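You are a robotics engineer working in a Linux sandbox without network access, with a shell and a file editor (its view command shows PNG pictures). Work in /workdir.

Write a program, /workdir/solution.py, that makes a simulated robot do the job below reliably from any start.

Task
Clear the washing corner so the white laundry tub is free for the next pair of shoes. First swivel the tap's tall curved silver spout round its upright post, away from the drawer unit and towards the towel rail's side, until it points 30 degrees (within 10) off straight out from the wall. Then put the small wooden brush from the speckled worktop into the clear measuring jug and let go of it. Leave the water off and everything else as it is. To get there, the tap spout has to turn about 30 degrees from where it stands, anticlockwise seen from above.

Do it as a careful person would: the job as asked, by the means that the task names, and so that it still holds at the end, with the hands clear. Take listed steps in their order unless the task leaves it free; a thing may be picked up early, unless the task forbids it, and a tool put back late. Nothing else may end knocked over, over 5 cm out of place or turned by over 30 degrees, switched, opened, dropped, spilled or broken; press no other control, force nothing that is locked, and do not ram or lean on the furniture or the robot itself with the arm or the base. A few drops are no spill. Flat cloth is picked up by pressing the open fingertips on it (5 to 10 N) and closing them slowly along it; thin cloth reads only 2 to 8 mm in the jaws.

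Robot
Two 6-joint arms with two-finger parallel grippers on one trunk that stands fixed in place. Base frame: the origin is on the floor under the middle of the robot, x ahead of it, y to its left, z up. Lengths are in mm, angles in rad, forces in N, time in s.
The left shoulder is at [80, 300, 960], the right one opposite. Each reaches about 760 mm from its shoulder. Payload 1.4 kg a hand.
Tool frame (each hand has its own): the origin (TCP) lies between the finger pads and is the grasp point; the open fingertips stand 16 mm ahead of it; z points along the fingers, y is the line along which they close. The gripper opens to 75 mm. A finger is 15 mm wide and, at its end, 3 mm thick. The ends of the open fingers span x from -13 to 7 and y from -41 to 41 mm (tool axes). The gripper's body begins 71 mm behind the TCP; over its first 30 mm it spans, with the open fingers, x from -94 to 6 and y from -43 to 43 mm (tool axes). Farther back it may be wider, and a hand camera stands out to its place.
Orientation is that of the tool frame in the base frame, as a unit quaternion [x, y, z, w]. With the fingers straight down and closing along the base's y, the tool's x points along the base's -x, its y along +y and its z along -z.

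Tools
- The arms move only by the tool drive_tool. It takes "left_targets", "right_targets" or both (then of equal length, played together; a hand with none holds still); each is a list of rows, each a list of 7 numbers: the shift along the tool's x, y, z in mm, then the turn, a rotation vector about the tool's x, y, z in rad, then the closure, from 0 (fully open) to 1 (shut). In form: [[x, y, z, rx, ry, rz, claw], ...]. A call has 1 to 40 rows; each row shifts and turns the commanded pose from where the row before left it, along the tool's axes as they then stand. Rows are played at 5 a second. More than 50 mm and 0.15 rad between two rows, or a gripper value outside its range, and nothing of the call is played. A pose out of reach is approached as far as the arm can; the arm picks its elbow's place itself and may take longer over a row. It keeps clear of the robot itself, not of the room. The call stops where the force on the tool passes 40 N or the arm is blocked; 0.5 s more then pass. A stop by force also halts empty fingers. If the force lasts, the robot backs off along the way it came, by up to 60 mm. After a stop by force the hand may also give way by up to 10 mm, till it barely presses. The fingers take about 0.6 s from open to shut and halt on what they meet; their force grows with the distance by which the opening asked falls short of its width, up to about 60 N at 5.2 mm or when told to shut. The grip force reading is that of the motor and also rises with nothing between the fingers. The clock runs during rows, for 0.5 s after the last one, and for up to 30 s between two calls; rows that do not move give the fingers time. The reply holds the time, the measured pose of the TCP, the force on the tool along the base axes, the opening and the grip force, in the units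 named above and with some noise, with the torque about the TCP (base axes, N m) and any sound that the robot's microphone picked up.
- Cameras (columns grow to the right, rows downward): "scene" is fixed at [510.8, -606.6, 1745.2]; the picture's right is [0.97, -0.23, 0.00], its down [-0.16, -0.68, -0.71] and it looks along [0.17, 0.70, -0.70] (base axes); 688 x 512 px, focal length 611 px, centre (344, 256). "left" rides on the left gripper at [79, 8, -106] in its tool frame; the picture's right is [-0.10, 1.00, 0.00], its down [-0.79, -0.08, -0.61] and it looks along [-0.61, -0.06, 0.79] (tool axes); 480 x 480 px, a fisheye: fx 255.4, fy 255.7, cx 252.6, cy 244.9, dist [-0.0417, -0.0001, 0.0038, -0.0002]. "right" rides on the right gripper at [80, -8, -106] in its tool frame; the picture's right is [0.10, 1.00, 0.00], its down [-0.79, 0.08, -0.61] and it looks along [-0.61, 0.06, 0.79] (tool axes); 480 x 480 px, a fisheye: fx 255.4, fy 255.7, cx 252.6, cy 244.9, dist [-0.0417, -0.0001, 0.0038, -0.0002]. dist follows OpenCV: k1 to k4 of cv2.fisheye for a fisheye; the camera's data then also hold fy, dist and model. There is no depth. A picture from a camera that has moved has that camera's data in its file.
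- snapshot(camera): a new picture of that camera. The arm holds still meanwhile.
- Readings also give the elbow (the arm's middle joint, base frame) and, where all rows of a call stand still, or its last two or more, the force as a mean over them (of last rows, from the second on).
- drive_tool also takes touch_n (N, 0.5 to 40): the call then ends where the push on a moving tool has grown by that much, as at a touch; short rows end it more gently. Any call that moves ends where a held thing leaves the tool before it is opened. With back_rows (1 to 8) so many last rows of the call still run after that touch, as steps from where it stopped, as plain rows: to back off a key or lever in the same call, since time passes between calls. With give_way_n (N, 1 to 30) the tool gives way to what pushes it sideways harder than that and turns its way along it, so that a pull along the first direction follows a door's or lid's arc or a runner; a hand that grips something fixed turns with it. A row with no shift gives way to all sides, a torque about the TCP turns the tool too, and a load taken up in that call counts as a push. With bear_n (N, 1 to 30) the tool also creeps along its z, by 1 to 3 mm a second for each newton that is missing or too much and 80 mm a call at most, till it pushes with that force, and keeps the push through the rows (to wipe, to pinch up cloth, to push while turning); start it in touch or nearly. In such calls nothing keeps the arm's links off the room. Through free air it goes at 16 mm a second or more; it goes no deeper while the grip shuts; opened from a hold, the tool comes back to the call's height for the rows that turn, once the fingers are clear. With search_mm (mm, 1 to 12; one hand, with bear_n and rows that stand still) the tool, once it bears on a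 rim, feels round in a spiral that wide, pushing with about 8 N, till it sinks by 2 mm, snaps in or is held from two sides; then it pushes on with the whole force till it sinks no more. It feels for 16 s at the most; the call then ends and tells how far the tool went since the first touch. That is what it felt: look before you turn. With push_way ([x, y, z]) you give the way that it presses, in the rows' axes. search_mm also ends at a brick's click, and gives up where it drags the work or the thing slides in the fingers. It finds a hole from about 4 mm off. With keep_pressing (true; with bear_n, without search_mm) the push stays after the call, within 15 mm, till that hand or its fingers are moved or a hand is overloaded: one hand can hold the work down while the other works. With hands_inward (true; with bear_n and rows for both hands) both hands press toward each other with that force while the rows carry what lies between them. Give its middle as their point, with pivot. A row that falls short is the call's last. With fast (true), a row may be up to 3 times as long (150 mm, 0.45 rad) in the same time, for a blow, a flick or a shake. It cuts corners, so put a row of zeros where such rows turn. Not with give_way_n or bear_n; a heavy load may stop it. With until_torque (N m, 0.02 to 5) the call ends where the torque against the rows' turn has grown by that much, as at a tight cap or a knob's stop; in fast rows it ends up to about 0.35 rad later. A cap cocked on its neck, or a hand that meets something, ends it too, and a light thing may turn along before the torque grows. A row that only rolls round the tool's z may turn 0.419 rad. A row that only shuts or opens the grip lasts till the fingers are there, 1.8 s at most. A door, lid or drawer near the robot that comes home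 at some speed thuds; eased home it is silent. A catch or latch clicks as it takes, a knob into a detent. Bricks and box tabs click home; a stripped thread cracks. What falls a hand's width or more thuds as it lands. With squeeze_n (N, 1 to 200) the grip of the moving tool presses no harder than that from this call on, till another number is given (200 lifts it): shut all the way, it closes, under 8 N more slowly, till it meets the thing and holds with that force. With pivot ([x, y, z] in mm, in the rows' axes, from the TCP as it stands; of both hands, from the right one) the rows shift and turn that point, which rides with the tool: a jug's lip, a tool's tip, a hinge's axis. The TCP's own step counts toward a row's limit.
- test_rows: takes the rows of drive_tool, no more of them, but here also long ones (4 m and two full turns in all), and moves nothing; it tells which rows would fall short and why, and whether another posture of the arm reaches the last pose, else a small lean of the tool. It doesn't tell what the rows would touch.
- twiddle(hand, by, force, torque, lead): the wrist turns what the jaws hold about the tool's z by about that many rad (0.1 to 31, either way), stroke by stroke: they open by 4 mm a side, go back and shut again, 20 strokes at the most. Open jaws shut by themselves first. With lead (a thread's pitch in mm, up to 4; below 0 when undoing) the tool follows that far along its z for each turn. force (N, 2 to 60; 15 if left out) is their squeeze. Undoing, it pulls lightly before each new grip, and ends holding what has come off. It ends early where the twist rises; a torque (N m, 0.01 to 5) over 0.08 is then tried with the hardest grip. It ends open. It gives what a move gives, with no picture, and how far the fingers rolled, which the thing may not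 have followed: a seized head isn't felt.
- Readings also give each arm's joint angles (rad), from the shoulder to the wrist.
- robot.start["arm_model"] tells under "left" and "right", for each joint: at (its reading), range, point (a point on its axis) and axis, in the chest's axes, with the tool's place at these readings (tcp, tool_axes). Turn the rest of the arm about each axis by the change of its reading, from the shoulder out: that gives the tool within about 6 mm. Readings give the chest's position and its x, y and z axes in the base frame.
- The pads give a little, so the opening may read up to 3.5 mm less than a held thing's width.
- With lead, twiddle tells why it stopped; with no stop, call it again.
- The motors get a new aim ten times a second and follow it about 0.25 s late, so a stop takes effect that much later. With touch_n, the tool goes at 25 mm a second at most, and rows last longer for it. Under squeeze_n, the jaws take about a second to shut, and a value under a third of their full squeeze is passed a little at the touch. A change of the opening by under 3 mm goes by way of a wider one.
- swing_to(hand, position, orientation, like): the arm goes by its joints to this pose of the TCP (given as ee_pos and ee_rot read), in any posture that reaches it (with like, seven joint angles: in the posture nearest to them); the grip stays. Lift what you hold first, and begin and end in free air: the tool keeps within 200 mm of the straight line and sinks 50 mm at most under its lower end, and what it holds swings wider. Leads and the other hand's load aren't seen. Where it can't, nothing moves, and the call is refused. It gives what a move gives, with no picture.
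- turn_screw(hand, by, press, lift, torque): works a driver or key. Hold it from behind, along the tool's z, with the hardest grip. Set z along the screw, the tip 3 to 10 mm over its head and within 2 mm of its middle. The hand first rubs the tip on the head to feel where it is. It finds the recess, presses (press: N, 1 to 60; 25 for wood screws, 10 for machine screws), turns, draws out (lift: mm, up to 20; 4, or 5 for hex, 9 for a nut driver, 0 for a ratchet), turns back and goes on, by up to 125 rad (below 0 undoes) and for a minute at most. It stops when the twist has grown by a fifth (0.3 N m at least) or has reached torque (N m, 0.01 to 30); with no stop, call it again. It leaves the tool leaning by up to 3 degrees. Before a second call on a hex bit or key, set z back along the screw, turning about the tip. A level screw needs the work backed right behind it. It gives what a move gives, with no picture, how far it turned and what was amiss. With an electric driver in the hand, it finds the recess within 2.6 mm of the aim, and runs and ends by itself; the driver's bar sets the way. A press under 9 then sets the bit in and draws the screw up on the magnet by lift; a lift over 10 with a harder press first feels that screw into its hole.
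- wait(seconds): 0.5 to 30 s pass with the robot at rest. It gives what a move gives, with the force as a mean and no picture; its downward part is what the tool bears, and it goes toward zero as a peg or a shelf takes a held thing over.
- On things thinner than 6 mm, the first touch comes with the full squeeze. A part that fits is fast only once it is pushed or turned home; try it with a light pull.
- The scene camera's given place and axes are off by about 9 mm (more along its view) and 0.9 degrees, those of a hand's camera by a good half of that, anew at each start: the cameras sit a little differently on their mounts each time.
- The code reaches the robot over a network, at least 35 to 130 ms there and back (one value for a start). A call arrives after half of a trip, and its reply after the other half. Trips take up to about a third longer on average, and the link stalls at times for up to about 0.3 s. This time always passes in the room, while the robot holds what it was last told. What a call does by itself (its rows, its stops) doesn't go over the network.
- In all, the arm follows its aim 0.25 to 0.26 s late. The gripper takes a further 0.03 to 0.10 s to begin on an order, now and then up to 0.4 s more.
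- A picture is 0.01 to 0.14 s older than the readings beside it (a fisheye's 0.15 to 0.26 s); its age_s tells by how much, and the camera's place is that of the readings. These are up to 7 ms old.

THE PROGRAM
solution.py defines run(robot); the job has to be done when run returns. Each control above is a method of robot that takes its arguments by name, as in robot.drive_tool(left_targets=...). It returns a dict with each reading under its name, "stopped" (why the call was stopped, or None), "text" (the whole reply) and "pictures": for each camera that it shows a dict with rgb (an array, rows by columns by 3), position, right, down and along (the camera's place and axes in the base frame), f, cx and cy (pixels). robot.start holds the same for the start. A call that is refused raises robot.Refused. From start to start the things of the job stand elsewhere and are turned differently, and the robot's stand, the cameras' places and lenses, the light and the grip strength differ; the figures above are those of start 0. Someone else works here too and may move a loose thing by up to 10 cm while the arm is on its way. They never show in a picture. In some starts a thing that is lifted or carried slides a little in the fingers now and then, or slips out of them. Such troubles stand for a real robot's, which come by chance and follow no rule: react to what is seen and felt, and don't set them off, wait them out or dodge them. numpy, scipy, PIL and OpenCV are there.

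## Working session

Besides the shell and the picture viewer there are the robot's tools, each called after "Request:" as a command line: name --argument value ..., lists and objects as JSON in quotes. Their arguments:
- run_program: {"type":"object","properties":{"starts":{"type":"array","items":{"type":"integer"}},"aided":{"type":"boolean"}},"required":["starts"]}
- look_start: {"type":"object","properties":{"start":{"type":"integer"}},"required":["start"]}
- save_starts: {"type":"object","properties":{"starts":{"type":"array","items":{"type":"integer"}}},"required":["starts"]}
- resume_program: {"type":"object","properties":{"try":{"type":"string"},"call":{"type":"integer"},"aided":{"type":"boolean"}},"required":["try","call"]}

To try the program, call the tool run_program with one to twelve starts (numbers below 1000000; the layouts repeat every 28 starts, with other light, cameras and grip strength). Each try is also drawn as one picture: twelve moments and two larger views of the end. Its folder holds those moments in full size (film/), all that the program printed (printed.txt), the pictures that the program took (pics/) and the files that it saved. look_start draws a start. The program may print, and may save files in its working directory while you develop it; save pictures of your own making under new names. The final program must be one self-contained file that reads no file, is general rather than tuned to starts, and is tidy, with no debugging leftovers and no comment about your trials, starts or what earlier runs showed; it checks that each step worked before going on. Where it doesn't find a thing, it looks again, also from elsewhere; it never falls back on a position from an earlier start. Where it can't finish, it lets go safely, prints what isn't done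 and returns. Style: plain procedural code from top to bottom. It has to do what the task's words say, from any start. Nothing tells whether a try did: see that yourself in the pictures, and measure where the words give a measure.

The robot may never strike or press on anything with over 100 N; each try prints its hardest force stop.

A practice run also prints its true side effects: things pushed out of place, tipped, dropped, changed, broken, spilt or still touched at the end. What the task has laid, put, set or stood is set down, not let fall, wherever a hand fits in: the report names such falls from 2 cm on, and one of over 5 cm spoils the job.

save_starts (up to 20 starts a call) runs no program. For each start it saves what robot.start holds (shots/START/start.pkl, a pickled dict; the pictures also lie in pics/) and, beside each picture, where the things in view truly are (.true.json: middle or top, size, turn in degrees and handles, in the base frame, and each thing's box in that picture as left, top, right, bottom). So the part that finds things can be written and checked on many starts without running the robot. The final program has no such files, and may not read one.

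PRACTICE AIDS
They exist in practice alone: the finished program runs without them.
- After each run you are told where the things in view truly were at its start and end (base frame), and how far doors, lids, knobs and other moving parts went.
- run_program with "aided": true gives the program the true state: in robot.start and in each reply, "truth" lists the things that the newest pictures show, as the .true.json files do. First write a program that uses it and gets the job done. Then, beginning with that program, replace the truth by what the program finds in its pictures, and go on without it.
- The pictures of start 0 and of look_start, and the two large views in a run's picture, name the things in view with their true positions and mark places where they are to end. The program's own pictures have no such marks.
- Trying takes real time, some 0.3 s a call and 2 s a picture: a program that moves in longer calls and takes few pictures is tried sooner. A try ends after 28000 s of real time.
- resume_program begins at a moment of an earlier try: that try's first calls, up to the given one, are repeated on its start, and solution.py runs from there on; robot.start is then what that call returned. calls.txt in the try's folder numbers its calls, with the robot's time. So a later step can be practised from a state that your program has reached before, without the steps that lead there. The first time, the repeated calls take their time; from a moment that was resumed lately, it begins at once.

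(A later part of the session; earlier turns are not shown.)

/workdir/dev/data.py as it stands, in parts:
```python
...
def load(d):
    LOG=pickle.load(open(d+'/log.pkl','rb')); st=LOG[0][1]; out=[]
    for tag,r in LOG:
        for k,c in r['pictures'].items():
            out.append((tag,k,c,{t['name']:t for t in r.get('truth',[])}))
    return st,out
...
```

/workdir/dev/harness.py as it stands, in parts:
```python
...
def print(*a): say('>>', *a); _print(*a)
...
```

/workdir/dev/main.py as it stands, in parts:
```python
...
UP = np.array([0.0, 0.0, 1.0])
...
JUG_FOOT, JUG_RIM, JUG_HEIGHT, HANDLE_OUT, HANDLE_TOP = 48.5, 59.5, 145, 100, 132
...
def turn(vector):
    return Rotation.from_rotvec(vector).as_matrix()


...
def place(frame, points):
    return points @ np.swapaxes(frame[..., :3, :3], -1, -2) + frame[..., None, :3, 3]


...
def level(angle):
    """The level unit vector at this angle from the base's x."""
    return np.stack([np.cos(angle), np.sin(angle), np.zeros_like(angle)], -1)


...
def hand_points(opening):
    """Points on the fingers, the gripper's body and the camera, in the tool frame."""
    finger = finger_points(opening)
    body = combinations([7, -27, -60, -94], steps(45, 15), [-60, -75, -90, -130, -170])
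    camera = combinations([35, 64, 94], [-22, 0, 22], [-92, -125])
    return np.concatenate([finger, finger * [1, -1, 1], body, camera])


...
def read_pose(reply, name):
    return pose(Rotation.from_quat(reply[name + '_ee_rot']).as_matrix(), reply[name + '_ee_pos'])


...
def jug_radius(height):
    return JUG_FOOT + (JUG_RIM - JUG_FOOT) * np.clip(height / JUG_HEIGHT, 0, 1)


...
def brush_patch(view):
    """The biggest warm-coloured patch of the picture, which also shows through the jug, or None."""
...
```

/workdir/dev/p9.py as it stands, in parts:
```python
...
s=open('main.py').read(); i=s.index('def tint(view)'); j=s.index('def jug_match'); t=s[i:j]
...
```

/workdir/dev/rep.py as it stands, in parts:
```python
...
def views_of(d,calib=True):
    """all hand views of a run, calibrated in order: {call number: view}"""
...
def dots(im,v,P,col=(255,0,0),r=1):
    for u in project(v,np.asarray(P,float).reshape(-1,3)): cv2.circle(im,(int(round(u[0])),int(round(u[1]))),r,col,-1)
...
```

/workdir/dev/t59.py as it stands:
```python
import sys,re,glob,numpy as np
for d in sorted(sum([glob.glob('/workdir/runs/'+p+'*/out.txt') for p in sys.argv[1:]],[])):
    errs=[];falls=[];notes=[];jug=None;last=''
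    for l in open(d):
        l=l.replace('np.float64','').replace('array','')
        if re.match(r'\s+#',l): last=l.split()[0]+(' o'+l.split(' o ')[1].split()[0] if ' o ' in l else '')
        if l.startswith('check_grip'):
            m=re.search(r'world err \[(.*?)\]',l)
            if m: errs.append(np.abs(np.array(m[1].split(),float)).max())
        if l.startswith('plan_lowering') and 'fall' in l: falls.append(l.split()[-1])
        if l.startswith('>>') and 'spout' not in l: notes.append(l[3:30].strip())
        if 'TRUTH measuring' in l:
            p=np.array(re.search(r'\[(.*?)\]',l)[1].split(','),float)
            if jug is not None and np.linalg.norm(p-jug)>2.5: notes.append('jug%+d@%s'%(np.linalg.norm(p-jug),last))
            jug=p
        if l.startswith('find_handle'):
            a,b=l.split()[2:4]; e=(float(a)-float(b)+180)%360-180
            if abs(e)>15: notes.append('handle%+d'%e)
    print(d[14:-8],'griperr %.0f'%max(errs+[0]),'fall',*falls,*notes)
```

Request:
run_program --starts '[283,284,287,288,273,280,291,278]' --aided true

```text
start 283: the program ran to its end; ended at 173 s after 98 calls; force stops 0; side effects: none; picture: runs/026_start283/film.png
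truly, at the start (base frame, mm): tap spout middle [917.0, -350.0, 1130.0], turned to 0.0 degrees (shut 0.0, open 60.0); suede brush middle [520.0, 20.0, 885.0], turned -180.0 degrees; measuring jug middle [627.0, 151.0, 942.0], turned 161.0 degrees; kettle switch middle [623.0, 319.0, 908.0], turned to 0.0 degrees (shut 0.0, open 14.0); kettle base middle [679.0, 416.0, 881.0], turned -60.0 degrees; kettle middle [695.0, 388.0, 984.0], turned -60.0 degrees; top drawer middle [692.0, 260.0, 744.0], slid to 0.0 (shut 0.0, open 445.0); kettle lid middle [681.0, 413.0, 1085.0], turned to -0.0 degrees (shut 0.0, open 82.0); second drawer middle [692.0, 260.0, 609.0], slid to 0.0 (shut 0.0, open 445.0)
truly, at the end (base frame, mm): tap spout middle [927.0, -389.0, 1130.0], turned to 29.7 degrees (shut 0.0, open 60.0); suede brush middle [621.0, 135.0, 924.0], turned -106.0 degrees; measuring jug middle [627.0, 151.0, 942.0], turned 161.0 degrees; kettle switch middle [623.0, 319.0, 908.0], turned to 0.0 degrees (shut 0.0, open 14.0); kettle lid middle [681.0, 413.0, 1085.0], turned to -0.0 degrees (shut 0.0, open 82.0); kettle middle [695.0, 388.0, 984.0], turned -60.0 degrees; kettle base middle [679.0, 416.0, 881.0], turned -60.0 degrees; top drawer middle [692.0, 260.0, 744.0], slid to 0.0 (shut 0.0, open 445.0)
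truly, parts that move: tap spout turns from 0 (shut) to 60 (open) degrees: 0 at the start, 0 to 29.7 on the way, 29.7 at the end; kettle switch turns from 0 (shut) to 14 (open) degrees: 0 at the start, 0 to 0 on the way, 0 at the end; top drawer slides from 0 (shut) to 445 (open) mm: 0 at the start, 0 to 0 on the way, 0 at the end; kettle lid turns from 0 (shut) to 82 (open) degrees: -0 at the start, -0 to -0 on the way, -0 at the end; second drawer slides from 0 (shut) to 445 (open) mm: 0 at the start, 0 to 0 on the way, 0 at the end; hot tap turns from 0 (shut) to 85 (open) degrees: 0 at the start, 0 to 0 on the way, 0 at the end; cold tap turns from 0 (shut) to 85 (open) degrees: -0 at the start, -0 to -0 on the way, -0 at the end
The spout stands at 1 degrees.
The spout stands at 28 degrees.
Done: the spout is turned and the brush is in the jug.

start 284: the program ran to its end; ended at 168 s after 92 calls; force stops 0; side effects: none; picture: runs/026_start284/film.png
truly, at the start (base frame, mm): tap spout middle [917.0, -250.0, 1130.0], turned to 0.0 degrees (shut 0.0, open 60.0); suede brush middle [520.0, 120.0, 885.0], turned -180.0 degrees; measuring jug middle [654.0, 227.0, 942.0], turned 97.0 degrees; kettle switch middle [623.0, 419.0, 908.0], turned to 0.0 degrees (shut 0.0, open 14.0); top drawer middle [692.0, 360.0, 744.0], slid to 0.0 (shut 0.0, open 445.0); kettle base middle [679.0, 516.0, 881.0], turned -60.0 degrees; kettle middle [695.0, 488.0, 984.0], turned -60.0 degrees; kettle lid middle [681.0, 513.0, 1085.0], turned to -0.0 degrees (shut 0.0, open 82.0); second drawer middle [692.0, 360.0, 609.0], slid to 0.0 (shut 0.0, open 445.0)
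truly, at the end (base frame, mm): tap spout middle [928.0, -289.0, 1130.0], turned to 30.0 degrees (shut 0.0, open 60.0); suede brush middle [676.0, 208.0, 926.0], turned -4.0 degrees; measuring jug middle [654.0, 227.0, 942.0], turned 97.0 degrees; kettle switch middle [623.0, 419.0, 908.0], turned to 0.0 degrees (shut 0.0, open 14.0); kettle lid middle [681.0, 513.0, 1085.0], turned to -0.0 degrees (shut 0.0, open 82.0); kettle middle [695.0, 488.0, 984.0], turned -60.0 degrees; kettle base middle [679.0, 516.0, 881.0], turned -60.0 degrees; top drawer middle [692.0, 360.0, 744.0], slid to 0.0 (shut 0.0, open 445.0)
truly, parts that move: tap spout turns from 0 (shut) to 60 (open) degrees: 0 at the start, 0 to 30 on the way, 30 at the end; kettle switch turns from 0 (shut) to 14 (open) degrees: 0 at the start, 0 to 0 on the way, 0 at the end; top drawer slides from 0 (shut) to 445 (open) mm: 0 at the start, 0 to 0 on the way, 0 at the end; kettle lid turns from 0 (shut) to 82 (open) degrees: -0 at the start, -0 to -0 on the way, -0 at the end; second drawer slides from 0 (shut) to 445 (open) mm: 0 at the start, 0 to 0 on the way, 0 at the end; cold tap turns from 0 (shut) to 85 (open) degrees: -0 at the start, -0 to -0 on the way, -0 at the end; hot tap turns from 0 (shut) to 85 (open) degrees: 0 at the start, 0 to 0 on the way, 0 at the end
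The spout stands at 1 degrees.
The spout stands at 30 degrees.
Done: the spout is turned and the brush is in the jug.

start 287: the program ran to its end; ended at 118 s after 67 calls; force stops 0; side effects: none; picture: runs/026_start287/film.png
truly, at the start (base frame, mm): tap spout middle [917.0, -350.0, 1130.0], turned to 0.0 degrees (shut 0.0, open 60.0); suede brush middle [503.0, 87.0, 885.0], turned -89.0 degrees; measuring jug middle [696.0, 39.0, 942.0], turned 54.0 degrees; kettle switch middle [623.0, 319.0, 908.0], turned to 0.0 degrees (shut 0.0, open 14.0); kettle base middle [679.0, 416.0, 881.0], turned -60.0 degrees; kettle middle [695.0, 388.0, 984.0], turned -60.0 degrees; top drawer middle [692.0, 260.0, 744.0], slid to 0.0 (shut 0.0, open 445.0); kettle lid middle [681.0, 413.0, 1085.0], turned to -0.0 degrees (shut 0.0, open 82.0); second drawer middle [692.0, 260.0, 609.0], slid to 0.0 (shut 0.0, open 445.0)
truly, at the end (base frame, mm): tap spout middle [928.0, -389.0, 1130.0], turned to 30.4 degrees (shut 0.0, open 60.0); suede brush middle [669.0, 11.0, 921.0], turned 43.0 degrees; measuring jug middle [695.0, 36.0, 942.0], turned 54.0 degrees; kettle switch middle [623.0, 319.0, 908.0], turned to 0.0 degrees (shut 0.0, open 14.0); kettle lid middle [681.0, 413.0, 1085.0], turned to -0.0 degrees (shut 0.0, open 82.0); kettle middle [695.0, 388.0, 984.0], turned -60.0 degrees; kettle base middle [679.0, 416.0, 881.0], turned -60.0 degrees; top drawer middle [692.0, 260.0, 744.0], slid to 0.0 (shut 0.0, open 445.0)
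truly, parts that move: tap spout turns from 0 (shut) to 60 (open) degrees: 0 at the start, 0 to 30.4 on the way, 30.4 at the end; kettle switch turns from 0 (shut) to 14 (open) degrees: 0 at the start, 0 to 0 on the way, 0 at the end; top drawer slides from 0 (shut) to 445 (open) mm: 0 at the start, 0 to 0 on the way, 0 at the end; kettle lid turns from 0 (shut) to 82 (open) degrees: -0 at the start, -0 to -0 on the way, -0 at the end; second drawer slides from 0 (shut) to 445 (open) mm: 0 at the start, 0 to 0 on the way, 0 at the end; hot tap turns from 0 (shut) to 85 (open) degrees: 0 at the start, 0 to 0 on the way, 0 at the end; cold tap turns from 0 (shut) to 85 (open) degrees: -0 at the start, -0 to -0 on the way, -0 at the end
The spout stands at 0 degrees.
The spout stands at 31 degrees.
Done: the spout is turned and the brush is in the jug.

start 288: the program ran to its end; ended at 170 s after 93 calls; force stops 0; side effects: none; picture: runs/026_start288/film.png
truly, at the start (base frame, mm): tap spout middle [917.0, -250.0, 1130.0], turned to 0.0 degrees (shut 0.0, open 60.0); suede brush middle [522.0, 171.0, 885.0], turned -16.0 degrees; measuring jug middle [730.0, 232.0, 942.0], turned -82.0 degrees; kettle switch middle [623.0, 419.0, 908.0], turned to 0.0 degrees (shut 0.0, open 14.0); top drawer middle [692.0, 360.0, 744.0], slid to 0.0 (shut 0.0, open 445.0); kettle base middle [679.0, 516.0, 881.0], turned -60.0 degrees; kettle middle [695.0, 488.0, 984.0], turned -60.0 degrees; kettle lid middle [681.0, 513.0, 1085.0], turned to -0.0 degrees (shut 0.0, open 82.0); second drawer middle [692.0, 360.0, 609.0], slid to 0.0 (shut 0.0, open 445.0)
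truly, at the end (base frame, mm): tap spout middle [928.0, -290.0, 1130.0], turned to 31.2 degrees (shut 0.0, open 60.0); suede brush middle [701.0, 248.0, 923.0], turned -176.0 degrees; measuring jug middle [730.0, 232.0, 942.0], turned -82.0 degrees; kettle switch middle [623.0, 419.0, 908.0], turned to 0.0 degrees (shut 0.0, open 14.0); kettle lid middle [681.0, 513.0, 1085.0], turned to -0.0 degrees (shut 0.0, open 82.0); kettle middle [695.0, 488.0, 984.0], turned -60.0 degrees; kettle base middle [679.0, 516.0, 881.0], turned -60.0 degrees; top drawer middle [692.0, 360.0, 744.0], slid to 0.0 (shut 0.0, open 445.0)
truly, parts that move: tap spout turns from 0 (shut) to 60 (open) degrees: 0 at the start, 0 to 31.2 on the way, 31.2 at the end; kettle switch turns from 0 (shut) to 14 (open) degrees: 0 at the start, 0 to 0 on the way, 0 at the end; top drawer slides from 0 (shut) to 445 (open) mm: 0 at the start, 0 to 0 on the way, 0 at the end; kettle lid turns from 0 (shut) to 82 (open) degrees: -0 at the start, -0 to -0 on the way, -0 at the end; second drawer slides from 0 (shut) to 445 (open) mm: 0 at the start, 0 to 0 on the way, 0 at the end; cold tap turns from 0 (shut) to 85 (open) degrees: -0 at the start, -0 to -0 on the way, -0 at the end; hot tap turns from 0 (shut) to 85 (open) degrees: 0 at the start, 0 to 0 on the way, 0 at the end
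The spout stands at 0 degrees.
The spout stands at 31 degrees.
Done: the spout is turned and the brush is in the jug.

start 273: the program ran to its end; ended at 145 s after 83 calls; force stops 0; side effects: none; picture: runs/026_start273/film.png
truly, at the start (base frame, mm): tap spout middle [917.0, -250.0, 1130.0], turned to 0.0 degrees (shut 0.0, open 60.0); suede brush middle [503.0, 182.0, 885.0], turned -90.0 degrees; measuring jug middle [680.0, 238.0, 942.0], turned -178.0 degrees; kettle switch middle [623.0, 419.0, 908.0], turned to 0.0 degrees (shut 0.0, open 14.0); top drawer middle [692.0, 360.0, 744.0], slid to 0.0 (shut 0.0, open 445.0); kettle base middle [679.0, 516.0, 881.0], turned -60.0 degrees; kettle middle [695.0, 488.0, 984.0], turned -60.0 degrees; kettle lid middle [681.0, 513.0, 1085.0], turned to -0.0 degrees (shut 0.0, open 82.0); second drawer middle [692.0, 360.0, 609.0], slid to 0.0 (shut 0.0, open 445.0)
truly, at the end (base frame, mm): tap spout middle [923.0, -280.0, 1130.0], turned to 22.7 degrees (shut 0.0, open 60.0); suede brush middle [667.0, 238.0, 924.0], turned -4.0 degrees; measuring jug middle [680.0, 238.0, 942.0], turned -178.0 degrees; kettle switch middle [623.0, 419.0, 908.0], turned to 0.0 degrees (shut 0.0, open 14.0); kettle lid middle [681.0, 513.0, 1085.0], turned to -0.0 degrees (shut 0.0, open 82.0); kettle middle [695.0, 488.0, 984.0], turned -60.0 degrees; kettle base middle [679.0, 516.0, 881.0], turned -60.0 degrees; top drawer middle [692.0, 360.0, 744.0], slid to 0.0 (shut 0.0, open 445.0)
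truly, parts that move: tap spout turns from 0 (shut) to 60 (open) degrees: 0 at the start, 0 to 22.7 on the way, 22.7 at the end; kettle switch turns from 0 (shut) to 14 (open) degrees: 0 at the start, 0 to 0 on the way, 0 at the end; top drawer slides from 0 (shut) to 445 (open) mm: 0 at the start, 0 to 0 on the way, 0 at the end; kettle lid turns from 0 (shut) to 82 (open) degrees: -0 at the start, -0 to -0 on the way, -0 at the end; second drawer slides from 0 (shut) to 445 (open) mm: 0 at the start, 0 to 0 on the way, 0 at the end; cold tap turns from 0 (shut) to 85 (open) degrees: -0 at the start, -0 to -0 on the way, -0 at the end; hot tap turns from 0 (shut) to 85 (open) degrees: 0 at the start, 0 to 0 on the way, 0 at the end
The spout stands at 1 degrees.
The spout stands at 22 degrees.
The spout stands at 23 degrees.
Done: the spout is turned and the brush is in the jug.

start 280: the program ran to its end; ended at 172 s after 92 calls; force stops 0; side effects: none; picture: runs/026_start280/film.png
truly, at the start (base frame, mm): tap spout middle [917.0, -300.0, 1130.0], turned to 0.0 degrees (shut 0.0, open 60.0); suede brush middle [520.0, 70.0, 885.0], turned -180.0 degrees; measuring jug middle [677.0, 159.0, 942.0], turned -77.0 degrees; kettle switch middle [623.0, 369.0, 908.0], turned to 0.0 degrees (shut 0.0, open 14.0); top drawer middle [692.0, 310.0, 744.0], slid to 0.0 (shut 0.0, open 445.0); kettle base middle [679.0, 466.0, 881.0], turned -60.0 degrees; kettle middle [695.0, 438.0, 984.0], turned -60.0 degrees; kettle lid middle [681.0, 463.0, 1085.0], turned to -0.0 degrees (shut 0.0, open 82.0); second drawer middle [692.0, 310.0, 609.0], slid to 0.0 (shut 0.0, open 445.0)
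truly, at the end (base frame, mm): tap spout middle [928.0, -340.0, 1130.0], turned to 31.1 degrees (shut 0.0, open 60.0); suede brush middle [649.0, 171.0, 922.0], turned -178.0 degrees; measuring jug middle [676.0, 159.0, 942.0], turned -77.0 degrees; kettle switch middle [623.0, 369.0, 908.0], turned to 0.0 degrees (shut 0.0, open 14.0); kettle lid middle [681.0, 463.0, 1085.0], turned to -0.0 degrees (shut 0.0, open 82.0); kettle middle [695.0, 438.0, 984.0], turned -60.0 degrees; kettle base middle [679.0, 466.0, 881.0], turned -60.0 degrees; top drawer middle [692.0, 310.0, 744.0], slid to 0.0 (shut 0.0, open 445.0)
truly, parts that move: tap spout turns from 0 (shut) to 60 (open) degrees: 0 at the start, 0 to 31.1 on the way, 31.1 at the end; kettle switch turns from 0 (shut) to 14 (open) degrees: 0 at the start, 0 to 0 on the way, 0 at the end; top drawer slides from 0 (shut) to 445 (open) mm: 0 at the start, 0 to 0 on the way, 0 at the end; kettle lid turns from 0 (shut) to 82 (open) degrees: -0 at the start, -0 to -0 on the way, -0 at the end; second drawer slides from 0 (shut) to 445 (open) mm: 0 at the start, 0 to 0 on the way, 0 at the end; cold tap turns from 0 (shut) to 85 (open) degrees: -0 at the start, -0 to -0 on the way, -0 at the end; hot tap turns from 0 (shut) to 85 (open) degrees: 0 at the start, 0 to 0 on the way, 0 at the end
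The spout stands at 0 degrees.
The spout stands at 31 degrees.
Done: the spout is turned and the brush is in the jug.

start 291: the program ran to its end; ended at 124 s after 67 calls; force stops 0; side effects: none; picture: runs/026_start291/film.png
truly, at the start (base frame, mm): tap spout middle [917.0, -350.0, 1130.0], turned to 0.0 degrees (shut 0.0, open 60.0); suede brush middle [521.0, 119.0, 885.0], turned -76.0 degrees; measuring jug middle [668.0, 43.0, 942.0], turned 99.0 degrees; kettle switch middle [623.0, 319.0, 908.0], turned to 0.0 degrees (shut 0.0, open 14.0); kettle base middle [679.0, 416.0, 881.0], turned -60.0 degrees; kettle middle [695.0, 388.0, 984.0], turned -60.0 degrees; top drawer middle [692.0, 260.0, 744.0], slid to 0.0 (shut 0.0, open 445.0); second drawer middle [692.0, 260.0, 609.0], slid to 0.0 (shut 0.0, open 445.0)
truly, at the end (base frame, mm): tap spout middle [928.0, -390.0, 1130.0], turned to 30.6 degrees (shut 0.0, open 60.0); suede brush middle [656.0, 48.0, 924.0], turned -57.0 degrees; measuring jug middle [666.0, 44.0, 942.0], turned 99.0 degrees; kettle switch middle [623.0, 319.0, 908.0], turned to 0.0 degrees (shut 0.0, open 14.0); kettle lid middle [681.0, 413.0, 1085.0], turned to -0.0 degrees (shut 0.0, open 82.0); kettle middle [695.0, 388.0, 984.0], turned -60.0 degrees; kettle base middle [679.0, 416.0, 881.0], turned -60.0 degrees; top drawer middle [692.0, 260.0, 744.0], slid to 0.0 (shut 0.0, open 445.0)
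truly, parts that move: tap spout turns from 0 (shut) to 60 (open) degrees: 0 at the start, 0 to 30.6 on the way, 30.6 at the end; kettle switch turns from 0 (shut) to 14 (open) degrees: 0 at the start, 0 to 0 on the way, 0 at the end; top drawer slides from 0 (shut) to 445 (open) mm: 0 at the start, 0 to 0 on the way, 0 at the end; second drawer slides from 0 (shut) to 445 (open) mm: 0 at the start, 0 to 0 on the way, 0 at the end; kettle lid turns from 0 (shut) to 82 (open) degrees: -0 at the start, -0 to -0 on the way, -0 at the end; hot tap turns from 0 (shut) to 85 (open) degrees: 0 at the start, 0 to 0 on the way, 0 at the end; cold tap turns from 0 (shut) to 85 (open) degrees: -0 at the start, -0 to -0 on the way, -0 at the end
The spout stands at 0 degrees.
The spout stands at 30 degrees.
Done: the spout is turned and the brush is in the jug.

start 278: the program ran to its end; ended at 165 s after 92 calls; force stops 0; side effects: none; picture: runs/026_start278/film.png
truly, at the start (base frame, mm): tap spout middle [917.0, -250.0, 1130.0], turned to 0.0 degrees (shut 0.0, open 60.0); suede brush middle [520.0, 120.0, 885.0], turned -180.0 degrees; measuring jug middle [699.0, 243.0, 942.0], turned -16.0 degrees; top drawer middle [692.0, 360.0, 744.0], slid to 0.0 (shut 0.0, open 445.0); kettle base middle [679.0, 516.0, 881.0], turned -60.0 degrees; kettle middle [695.0, 488.0, 984.0], turned -60.0 degrees; kettle lid middle [681.0, 513.0, 1085.0], turned to -0.0 degrees (shut 0.0, open 82.0); second drawer middle [692.0, 360.0, 609.0], slid to 0.0 (shut 0.0, open 445.0)
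truly, at the end (base frame, mm): tap spout middle [928.0, -289.0, 1130.0], turned to 30.3 degrees (shut 0.0, open 60.0); suede brush middle [662.0, 266.0, 924.0], turned 148.0 degrees; measuring jug middle [699.0, 244.0, 942.0], turned -16.0 degrees; kettle switch middle [623.0, 419.0, 908.0], turned to 0.0 degrees (shut 0.0, open 14.0); kettle lid middle [681.0, 513.0, 1085.0], turned to -0.0 degrees (shut 0.0, open 82.0); kettle middle [695.0, 488.0, 984.0], turned -60.0 degrees; kettle base middle [679.0, 516.0, 881.0], turned -60.0 degrees; top drawer middle [692.0, 360.0, 744.0], slid to 0.0 (shut 0.0, open 445.0)
truly, parts that move: tap spout turns from 0 (shut) to 60 (open) degrees: 0 at the start, 0 to 30.3 on the way, 30.3 at the end; top drawer slides from 0 (shut) to 445 (open) mm: 0 at the start, 0 to 0 on the way, 0 at the end; kettle lid turns from 0 (shut) to 82 (open) degrees: -0 at the start, -0 to -0 on the way, -0 at the end; second drawer slides from 0 (shut) to 445 (open) mm: 0 at the start, 0 to 0 on the way, 0 at the end; kettle switch turns from 0 (shut) to 14 (open) degrees: 0 at the start, 0 to 0 on the way, 0 at the end; cold tap turns from 0 (shut) to 85 (open) degrees: -0 at the start, -0 to -0 on the way, -0 at the end; hot tap turns from 0 (shut) to 85 (open) degrees: 0 at the start, 0 to 0 on the way, 0 at the end
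The spout stands at 0 degrees.
The spout stands at 30 degrees.
Done: the spout is turned and the brush is in the jug.
```

```bash
cd /workdir; cp dev/main.py solution.py; cmp solution.py dev/final_v1.py && echo restored; python dev/t59.py 026; grep -h "find_spout\|mount_shift" runs/026_start273/out.txt; grep -n "" runs/026_start273/out.txt | sed -n 1,75p | cut -c1-170
```

```text
restored
026_start273 griperr 5 fall 51.0
026_start278 griperr 4 fall 45.0
026_start280 griperr 4 fall 43.0
026_start283 griperr 5 fall 44.0 42.0
026_start284 griperr 5 fall 21.0
026_start287 griperr 2 fall 59.0 jug+3@#56 o48.1
026_start288 griperr 4 fall 56.0
026_start291 griperr 4 fall 57.0
mount_shift 0.0s [-3.6 -2.6  3.7]
mount_shift 0.0s [-9.2 -3.   2.1]
find_spout 0.6s [ 985.  -253.   935.     0.9] err [-10.   -3.  -15.    0.9]
find_spout 0.2s [ 988.  -251.   937.     1.2] err [ -7.   -1.  -13.    1.2]
find_spout 0.7s [ 995.  -247.   941.    21.6] err [ 0.   3.  -9.   0.1]
find_spout 0.2s [ 994.  -249.   941.    21.6] err [-1.   1.  -9.   0.1]
find_spout 0.7s [ 991.  -251.   939.    22.8] err [ -4.   -1.  -11.    0.1]
1:      TRUTH suede brush [503.0, 182.0, 885.0] -90.0 0 None
2:      TRUTH measuring jug [680.0, 238.0, 942.0] -178.0 0 None
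3:   #1 2.1 r 6 [ 400. -302. 1028.] F [ 1. -1. -1.] o 74.9 
4:   #2 4.9 r 11 [ 495. -300. 1136.] F [2. 0. 3.] o 74.9 
5:   #3 snapshot {'camera': 'right'}
6:mount_shift 0.0s [-3.6 -2.6  3.7]
7:   #4 6.9 l 6 [ 397.  297. 1035.] F [ 1.  0. -2.] o 74.9 
8:   #5 9.9 l 12 [ 490.  298. 1143.] F [ 1. -2.  1.] o 74.9 
9:   #6 snapshot {'camera': 'left'}
10:mount_shift 0.0s [-9.2 -3.   2.1]
11:   #7 12.1 r 7 [ 650. -316. 1063.] F [-4.  1. -1.] o 74.9 
12:   #8 snapshot {'camera': 'right'}
13:   #9 14.7 r 9 [ 592. -525. 1080.] F [-9.  9. -4.] o 74.9 
14:   #10 snapshot {'camera': 'right'}
15:find_spout 0.6s [ 985.  -253.   935.     0.9] err [-10.   -3.  -15.    0.9]
16:>> The spout stands at 1 degrees.
17:   #11 18.5 r 12 [ 746. -259. 1048.] F [0. 1. 2.] o 74.9 
18:   #12 snapshot {'camera': 'right'}
19:find_spout 0.2s [ 988.  -251.   937.     1.2] err [ -7.   -1.  -13.    1.2]
20:   #13 22.1 r 13 [ 814. -255. 1077.] F [6. 1. 2.] o 74.9 
21:   #14 23.9 r 6 [ 816. -276. 1070.] F [0. 2. 0.] o 74.9 
22:   #15 26.3 r 9 [ 818. -306. 1069.] F [-10.   1.   1.] o 74.9 
23:      TRUTH tap spout [918.0, -261.0, 1130.0] None None 7.9
24:   #16 28.7 r 9 [ 824. -342. 1071.] F [5. 0. 2.] o 74.9 
25:      TRUTH tap spout [921.0, -275.0, 1130.0] None None 18.7
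26:   #17 30.4 r 5 [ 823. -367. 1066.] F [ 4. -0.  2.] o 74.9 
27:      TRUTH tap spout [923.0, -279.0, 1130.0] None None 21.5
28:   #18 31.4 r 2 [ 822. -372. 1065.] F [-2.  0.  2.] o 74.9 
29:   #19 32.4 r 2 [ 822. -372. 1065.] F [-1. -0.  1.] o 74.9 
30:   #20 34.9 r 9 [ 812. -355. 1042.] F [-2.  0. -2.] o 74.9 
31:   #21 37.4 r 10 [ 748. -344. 1019.] F [ 6. -0. -1.] o 74.9 
32:   #22 39.2 r 6 [ 657. -323. 1064.] F [ 5. -0.  1.] o 74.9 
33:   #23 snapshot {'camera': 'right'}
34:   #24 41.9 r 9 [ 593. -523. 1080.] F [-2.  2. -0.] o 74.9 
35:   #25 snapshot {'camera': 'right'}
36:find_spout 0.7s [ 995.  -247.   941.    21.6] err [ 0.   3.  -9.   0.1]
37:>> The spout stands at 22 degrees.
38:   #26 45.6 r 11 [ 758. -313. 1051.] F [ 1. -1.  2.] o 74.9 
39:   #27 snapshot {'camera': 'right'}
40:find_spout 0.2s [ 994.  -249.   941.    21.6] err [-1.   1.  -9.   0.1]
41:   #28 49.2 r 13 [ 826. -316. 1057.] F [13. -1.  1.] o 74.9 
42:   #29 51.3 r 7 [ 825. -338. 1055.] F [-4.  0. -0.] o 74.9 
43:   #30 52.7 r 4 [ 824. -353. 1058.] F [-2.  1. -1.] o 74.9 
44:   #31 54.6 r 6 [ 823. -365. 1059.] F [-2.  0. -1.] o 74.9 
45:      TRUTH tap spout [923.0, -280.0, 1130.0] None None 22.7
46:   #32 55.6 r 2 [ 823. -368. 1058.] F [-9.  1. -0.] o 74.9 
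47:   #33 56.6 r 2 [ 822. -369. 1060.] F [-2.  1. -0.] o 74.9 
48:   #34 57.7 r 2 [ 821. -373. 1061.] F [-3.  2.  1.] o 74.9 
49:   #35 59.9 r 8 [ 812. -355. 1045.] F [-8. -0. -1.] o 74.9 
50:   #36 62.5 r 10 [ 749. -338. 1023.] F [ 6. -1. -1.] o 74.9 
51:   #37 64.3 r 6 [ 655. -318. 1061.] F [ 1. -0. -1.] o 74.9 
52:   #38 snapshot {'camera': 'right'}
53:   #39 66.9 r 9 [ 592. -524. 1080.] F [-0.  1.  1.] o 74.9 
54:   #40 snapshot {'camera': 'right'}
55:find_spout 0.7s [ 991.  -251.   939.    22.8] err [ -4.   -1.  -11.    0.1]
56:>> The spout stands at 23 degrees.
57:   #41 70.5 l 10 [ 414.  147. 1114.] F [-2.  1. -2.] o 74.9 
58:   #42 snapshot {'camera': 'left'}
59:   #43 72.5 l 6 [ 532.   78. 1110.] F [-6.  2. -4.] o 74.9 
60:   #44 snapshot {'camera': 'left'}
61:   #45 75.3 l 9 [ 446.  280. 1110.] F [ 8. -1.  6.] o 74.9 
62:   #46 snapshot {'camera': 'left'}
63:brush_middle 0.1s [506.5 182.  872.9]
64:find_lying_brush 0.2s [504.3 181.2 881.1] -91 up 1.0 err (array([ 1.3, -0.8, -3.9]), np.float64(-0.7))
65:find_jug 0.3s 3 250 [696.  239.  868.6] 12.4 err [ 1.6  0.5 -1.4]
66:find_jug 0.0s 1 0 [697.  239.  868.6] 10.6 err [ 2.6  0.5 -1.4]
67:find_jug 0.0s 1 0 [698.  240.  869.6] 13.9 err [ 3.6  1.5 -0.4]
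68:find_jug 0.0s 1 0 [695.  238.  868.6] 14.1 err [ 0.6 -0.5 -1.4]
69:map_worktop 0.2s 460 193 866.6
70:   #47 80.6 r 18 [ 647.  -10. 1111.] F [9. 2. 4.] o 74.9 
71:   #48 snapshot {'camera': 'right'}
72:find_handle 0.0s 184 182.0
73:find_lying_brush 0.2s [504.1 181.2 881.3] -91 up 1.0 err (array([ 1.1, -0.8, -3.7]), np.float64(-0.7))
74:   #49 83.1 l 4 [ 444.  280. 1110.] F [ 3. -1.  1.] o 60.1 
75:plan_pinch 0.1s [504.5 214.  880.4] z [ -0. -37. -93.] x [ -1. -93.  37.] True
```

```bash
cd /workdir; cat dev/rep.py | head -40; python - <<'EOF'
import pickle,glob,numpy as np
np.set_printoptions(precision=2,suppress=True,linewidth=200)
seen={}
for d in sorted(glob.glob('runs/02[0-6]*/log.pkl')):
    n=int(d.split('start')[1].split('/')[0])
    if n%28 in seen and n%28!=21: continue
    L=pickle.load(open(d,'rb')); s=L[0][2]; m=s['arm_model']['right']
    seen[n%28]=1
    el=min(o['right_joint angles'][3] for _,_,o in L if 'right_joint angles' in o)
    print(n%28,n,np.array(s['chest position']),np.array(m['point'][1]),'min elbow',el, 'max x',max(o['right_ee_pos'][0] for _,_,o in L if 'right_ee_pos' in o))
EOF
```

```text
import sys,pickle,time; sys.path.insert(0,'/workdir/dev')
import numpy as np, cv2
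from manh import sheet
import main as M
from main import *
np.set_printoptions(precision=1,suppress=True,linewidth=200)
def views_of(d,calib=True):
    """all hand views of a run, calibrated in order: {call number: view}"""
    L=pickle.load(open(d+'/log.pkl','rb')); st=L[0][2]; H={n:make_hand(st,n) for n in('left','right')}; V={}; T={}; first={'left':[],'right':[]}
    for i,(n,k,r) in enumerate(L):
        for t in r.get('truth',[]) or []: T[t['name']]=t
        if n=='drive_tool':
            for nm,h in H.items():
                h['reply']=r; h['aim']=np.array(r[nm+'_joint angles'])[[0,1,3,4,5,6]]
        if n=='snapshot':
            h=H[k['camera']]; v=V[i]=note_picture(h,r['pictures'][k['camera']]); v['truth']=dict(T); v['hand']=k['camera']
            if h['mount shift'] is None: h['mount shift']=mount_shift(v); locate_view(h,v)
    return V,H,L
def dots(im,v,P,col=(255,0,0),r=1):
    for u in project(v,np.asarray(P,float).reshape(-1,3)): cv2.circle(im,(int(round(u[0])),int(round(u[1]))),r,col,-1)
def spout_pts(s):
    bend=np.linspace(0,np.pi,16); out=np.r_[np.zeros(9),95-95*np.cos(bend),np.full(5,190)]
    up=np.r_[np.linspace(10,SPOUT_BEND,10)[:-1],SPOUT_BEND+95*np.sin(bend),np.linspace(SPOUT_BEND,SPOUT_MOUTH,6)[1:]]
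    return s[:3]-out[:,None]*level(s[3])+up[:,None]*UP
1 225 [ -0.   -0.1 959.9] [  80. -300.    0.] min elbow 0.571 max x 811.5
2 226 [  0.3   0.  960.2] [  80.  -299.9    0. ] min elbow 0.574 max x 810.4
3 227 [  0.1   0.1 960. ] [  80.  -300.1    0. ] min elbow 0.56 max x 802.0
7 231 [  0.1  -0.  960. ] [  80. -300.    0.] min elbow 0.538 max x 807.3
11 235 [ -0.1   0.2 960. ] [  80.  -299.9    0. ] min elbow 0.555 max x 803.9
14 238 [  0.    0.1 960.1] [  80.  -300.1    0. ] min elbow 0.571 max x 802.9
15 239 [ -0.1   0.1 960. ] [  80.  -299.9    0. ] min elbow 0.579 max x 809.4
17 241 [  0.   -0.1 959.9] [  80. -300.    0.] min elbow 0.585 max x 813.0
18 242 [  0.1   0.1 960. ] [  80. -300.    0.] min elbow 0.578 max x 811.3
21 245 [ -0.1   0.  959.9] [  80.  -299.9    0. ] min elbow 0.56 max x 826.1
24 248 [ -0.1   0.  960. ] [  80.  -300.1    0. ] min elbow 0.539 max x 812.8
27 251 [  0.2   0.1 960. ] [  80.  -300.1    0. ] min elbow 0.562 max x 809.9
16 212 [  0.2  -0.  960.1] [  80.  -299.9    0. ] min elbow 0.56 max x 812.6
19 215 [ -0.    0.  960.1] [  80.  -300.1    0. ] min elbow 0.651 max x 805.1
20 216 [ -0.   -0.  959.9] [  80.  -299.9    0. ] min elbow 0.559 max x 820.1
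21 217 [ -0.    0.  959.9] [  80.  -300.1    0. ] min elbow 0.536 max x 828.8
22 218 [ -0.2   0.2 960.1] [  80.  -300.1    0. ] min elbow 0.585 max x 809.7
23 219 [  0.1  -0.1 959.9] [  80.  -300.1    0. ] min elbow 0.637 max x 804.7
25 221 [  0.1   0.2 960.1] [  80.  -300.1    0. ] min elbow 0.593 max x 811.7
26 222 [  0.    0.  959.9] [  80.  -299.9    0. ] min elbow 0.6 max x 813.9
0 252 [  0.    0.1 960.1] [  80.  -299.9    0. ] min elbow 0.553 max x 815.7
4 256 [ -0.1   0.1 960. ] [  80. -300.    0.] min elbow 0.656 max x 804.6
5 257 [ -0.1  -0.  960. ] [  80. -300.    0.] min elbow 0.546 max x 817.1
6 258 [  0.2  -0.  960. ] [  80.  -300.1    0. ] min elbow 0.574 max x 809.6
8 260 [ -0.   -0.2 960.1] [  80.  -300.1    0. ] min elbow 0.564 max x 819.7
9 261 [  0.1   0.2 960.1] [  80. -300.    0.] min elbow 0.634 max x 806.7
10 262 [ -0.2  -0.1 960.2] [  80.  -300.1    0. ] min elbow 0.567 max x 819.3
12 264 [ -0.1   0.1 960.1] [  80.  -300.1    0. ] min elbow 0.548 max x 811.7
13 265 [ -0.1   0.1 960. ] [  80.  -299.9    0. ] min elbow 0.567 max x 806.6
21 273 [  0.    0.1 960. ] [  80.  -300.1    0. ] min elbow 0.543 max x 827.3
21 273 [  0.    0.1 960. ] [  80.  -300.1    0. ] min elbow 0.538 max x 826.4
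```

```bash
cd /workdir; grep -n "" runs/026_start283/out.txt | sed -n '/plan_lowering/,$p' | head -50 | cut -c1-190; grep -n "check_grip" runs/026_start283/out.txt | cut -c1-190
```

```text
130:plan_lowering 2.8s [656.8 143.8 999.8] z [ 72. -19. -67.] x [-65.  17. -74.] from 1118.0 fall 44.0
131:   #75 133.5 l 10 [ 643.  148. 1114.] F [ 2. -0.  0.] o 32.8 
132:      TRUTH suede brush [645.0, 143.0, 1078.0] 157.0 94 None
133:   #76 snapshot {'camera': 'left'}
134:check_grip 0.1s [30.4 -0.4 17.3] t 32 world err [1.2 2.4 1.3] offs [0.2 0.  0.  0.  0.8 1.6]
135:   #77 136.4 l 10 [ 537.  176. 1116.] F [-1. -0. -4.] o 32.8 
136:      TRUTH suede brush [525.0, 176.0, 1082.0] -13.0 69 None
137:   #78 snapshot {'camera': 'right'}
138:   #79 snapshot {'camera': 'left'}
139:find_jug 0.0s 1 130 [643.2 147.8 869.8] 18.4 err [ 2.6  1.5 -0.2]
140:check_grip 0.1s [30.4 -0.4 17.3] t 32 world err [0.9 1.3 1.1] offs [0.2 0.  0.  0.  0.8 1.6]
141:plan_lowering 2.9s [ 649.   146.3 1000.8] z [ 72. -19. -67.] x [-65.  17. -74.] from 1121.0 fall 42.0
142:   #80 142.6 l 10 [ 639.  149. 1119.] F [ 1. -1.  1.] o 32.8 
143:      TRUTH suede brush [638.0, 146.0, 1083.0] 1.0 88 None
144:   #81 snapshot {'camera': 'left'}
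145:check_grip 0.1s [30.4 -0.4 17.3] t 32 world err [0.6 1.5 0.8] offs [0.3 0.  0.  0.  0.8 1.6]
146:   #82 snapshot {'camera': 'right'}
147:jug_moved 0.1s False
148:   #83 144.3 l 3 [ 643.  149. 1113.] F [-5.  1. -2.] o 32.8 
149:      TRUTH suede brush [641.0, 146.0, 1077.0] -2.0 87 None
150:   #84 146.9 l 10 [ 647.  149. 1063.] F [-5.  1. -1.] o 32.8 
151:      TRUTH suede brush [642.0, 147.0, 1027.0] -11.0 81 None
152:   #85 148.9 l 7 [ 649.  148. 1019.] F [-6.  2. -2.] o 32.8 
153:      TRUTH suede brush [641.0, 148.0, 984.0] -12.0 77 None
154:   #86 150.4 l 4 [ 650.  148. 1000.] F [-4.  1. -1.] o 32.8 
155:      TRUTH suede brush [641.0, 148.0, 964.0] -13.0 75 None
156:   #87 152.2 l 4 [ 649.  147. 1000.] F [-1.  0.  0.] o 47.7 
157:      TRUTH suede brush [621.0, 136.0, 924.0] -106.0 90 None
158:   #88 wait {'seconds': 1}
159:      TRUTH suede brush [621.0, 135.0, 924.0] -106.0 90 None
160:   #89 156.6 l 11 [ 643.  149. 1110.] F [ 2.  0. -1.] o 47.7 
161:   #90 158.1 l 4 [ 643.  149. 1102.] F [-0. -0. -0.] o 47.7 
162:   #91 160.5 l 9 [ 410.  139. 1118.] F [ 5. -3.  6.] o 47.7 
163:   #92 snapshot {'camera': 'left'}
164:   #93 162.6 l 6 [ 526.   73. 1121.] F [-5.  2. -4.] o 47.7 
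165:   #94 snapshot {'camera': 'left'}
166:   #95 165.3 l 9 [ 442.  280. 1118.] F [-2. -1. -2.] o 47.7 
167:   #96 snapshot {'camera': 'left'}
168:brush_middle 0.1s [671.3 131.6 893.8]
169:find_jug 0.3s 3 250 [640.2 145.8 870.8] 13.9 err [-0.4 -0.5  0.8]
170:find_jug 0.0s 1 0 [637.2 143.8 871.8] 15.2 err [-3.4 -2.5  1.8]
171:find_jug 0.0s 1 0 [642.2 147.8 871.8] 16.5 err [1.6 1.5 1.8]
172:find_jug 0.0s 1 0 [639.2 146.8 871.8] 13.3 err [-1.4  0.5  1.8]
173:map_worktop 0.2s 458 -39 868.8
174:>> Done: the spout is turned and the brush is in the jug.
175:   #97 171.0 r 21 [ 398. -300. 1036.] F [ 8. -0.  4.] o 75.0 
176:   #98 172.8 l 6 [ 398.  297. 1039.] F [1. 0. 3.] o 47.7 
75:check_grip 0.1s [-9.3  0.   4.3] t -25 world err [ 0.7 -1.9  4.9] offs [ 0.3 -0.  -0.  -0.1  1.   1.6]
121:check_grip 0.1s [30.7  0.  12.4] t 23 world err [-0.5 -1.   4.6] offs [0.1 0.  0.  0.  0.9 1.5]
129:check_grip 0.1s [30.7  0.  12.4] t 23 world err [-2.4  2.7  3.9] offs [0.2 0.  0.  0.  0.8 1.6]
134:check_grip 0.1s [30.4 -0.4 17.3] t 32 world err [1.2 2.4 1.3] offs [0.2 0.  0.  0.  0.8 1.6]
140:check_grip 0.1s [30.4 -0.4 17.3] t 32 world err [0.9 1.3 1.1] offs [0.2 0.  0.  0.  0.8 1.6]
145:check_grip 0.1s [30.4 -0.4 17.3] t 32 world err [0.6 1.5 0.8] offs [0.3 0.  0.  0.  0.8 1.6]
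```

```bash
cd /workdir; cat > dev/t65.py <<'EOF'
import sys,re,glob,numpy as np
np.set_printoptions(precision=0,suppress=True)
rows=[]
for d in sorted(sum([glob.glob('/workdir/runs/'+p+'*/out.txt') for p in sys.argv[1:]],[])):
    t=open(d).read()
    if '>> Done' not in t: continue
    tb=np.array(re.findall(r'TRUTH suede brush \[(.*?)\]',t)[-1].split(','),float)
    i=t.rindex('brush_middle'); m=np.array(re.search(r'\[(.*?)\]',t[i:])[1].split(),float)
    j=np.array(re.search(r'find_jug \S+ 3 250 \[(.*?)\]',t[i:])[1].split(),float)
    rows.append((np.linalg.norm((m-j)[:2]),d[14:-8],m-tb,np.linalg.norm((tb-j)[:2])))
for r in sorted(rows,key=lambda r:-np.linalg.norm(r[2]))[:14]: print('%.0f'%r[0],r[1],'err',r[2],'true off %.0f'%r[3])
print(len(rows),'max dist',np.sort([r[0] for r in rows])[-10:])
EOF
python dev/t65.py 020 021 022 023 024 026
cat > dev/t66.py <<'EOF'
from rep import *
V,H,L=views_of('/workdir/runs/026_start283')
ims=[]
for i in sorted(V)[-3:]:
    v=V[i]; im=v['rgb'].copy(); p=brush_patch(v)
    if p is not None:
        cv2.drawContours(im,cv2.findContours(p.astype(np.uint8),cv2.RETR_LIST,cv2.CHAIN_APPROX_NONE)[0],-1,(255,0,255),1)
        print(i,p.sum(),(p&v['hidden']).any())
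    dots(im,v,v['truth']['suede brush']['centre'],(0,255,0),2); ims.append(im)
cv2.imwrite('/tmp/a.png',np.hstack(ims)[...,::-1])
EOF
cd dev; python t66.py
```

```text
34 026_start283 err [ 50.  -3. -30.] true off 22
35 020_start242 err [ 25. -17.  10.] true off 5
35 021_start214 err [ 22. -14.  -2.] true off 9
31 023_start270 err [ 20. -12.   3.] true off 8
21 026_start287 err [21. -6. -8.] true off 21
4 026_start273 err [22.  0. -1.] true off 26
31 022_start254 err [21. -6.  4.] true off 12
31 020_start248 err [18. -5. -9.] true off 12
18 024_start274 err [20. -0. -6.] true off 25
33 024_start279 err [20. -4.  1.] true off 13
24 022_start255 err [11. -4. 16.] true off 13
24 022_start261 err [-9.  5. 17.] true off 16
36 026_start284 err [19.  0. -4.] true off 18
21 020_start227 err [ 8. -4. 17.] true off 12
59 max dist [30. 31. 31. 31. 31. 33. 34. 35. 35. 36.]
92 944 False
94 924 False
96 308 False
```

View /tmp/a.png

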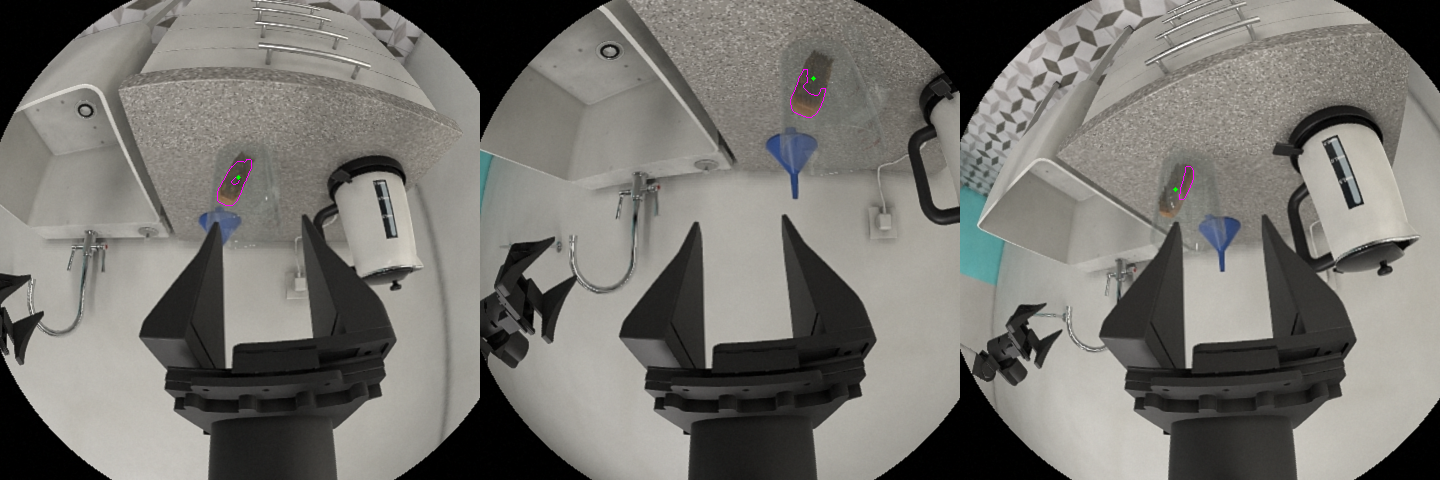

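```bash
cd /workdir/dev; cat > t67.py <<'EOF'
from rep import *
import glob
rows=[]
for d in sorted(glob.glob('/workdir/runs/02[0-6]*/log.pkl')):
    L=pickle.load(open(d,'rb')); T={}; claw=0
    for i,(n,k,r) in enumerate(L):
        if n=='drive_tool' and 'left_targets' in k:
            c=k['left_targets'][-1][6]
            if c==1 and claw<1:
                t=T['measuring jug']; a=np.radians(t['yaw']); foot=np.r_[np.array(t['centre'][:2])-14.4*level(a)[:2],870]
                P=place(read_pose(r,'left'),hand_points(60)); x,y,z=((P-foot)@turn(a*UP)).T
                b,ab=np.hypot(x,y)-jug_radius(z),z-JUG_HEIGHT
                w=np.hypot(np.maximum(b,0),np.maximum(ab,0))+np.minimum(np.maximum(b,ab),0)
                h=np.max([x - HANDLE_OUT, JUG_RIM - x, np.abs(y) - 12, z - HANDLE_TOP], 0)
                rows.append((min(w.min(),h.min()),w.min(),h.min(),d[14:-8],i))
            claw=c
        for t in r.get('truth',[]) or []: T[t['name']]=t
for r in sorted(rows)[:14]: print('%.0f wall %.0f handle %.0f %s #%d'%r)
print(len(rows))
EOF
python t67.py
```

```text
2 wall 23 handle 2 023_start273 #86
11 wall 46 handle 11 023_start273 #111
18 wall 18 handle 124 022_start262 #42
18 wall 18 handle 128 022_start254 #42
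19 wall 19 handle 106 024_start282 #67
19 wall 19 handle 128 020_start226 #43
19 wall 19 handle 128 024_start282 #43
20 wall 20 handle 88 022_start256 #42
22 wall 22 handle 64 022_start256 #79
22 wall 22 handle 67 023_start272 #42
22 wall 22 handle 67 021_start216 #43
23 wall 23 handle 89 026_start284 #42
23 wall 23 handle 114 020_start248 #41
23 wall 23 handle 90 020_start241 #42
135
```

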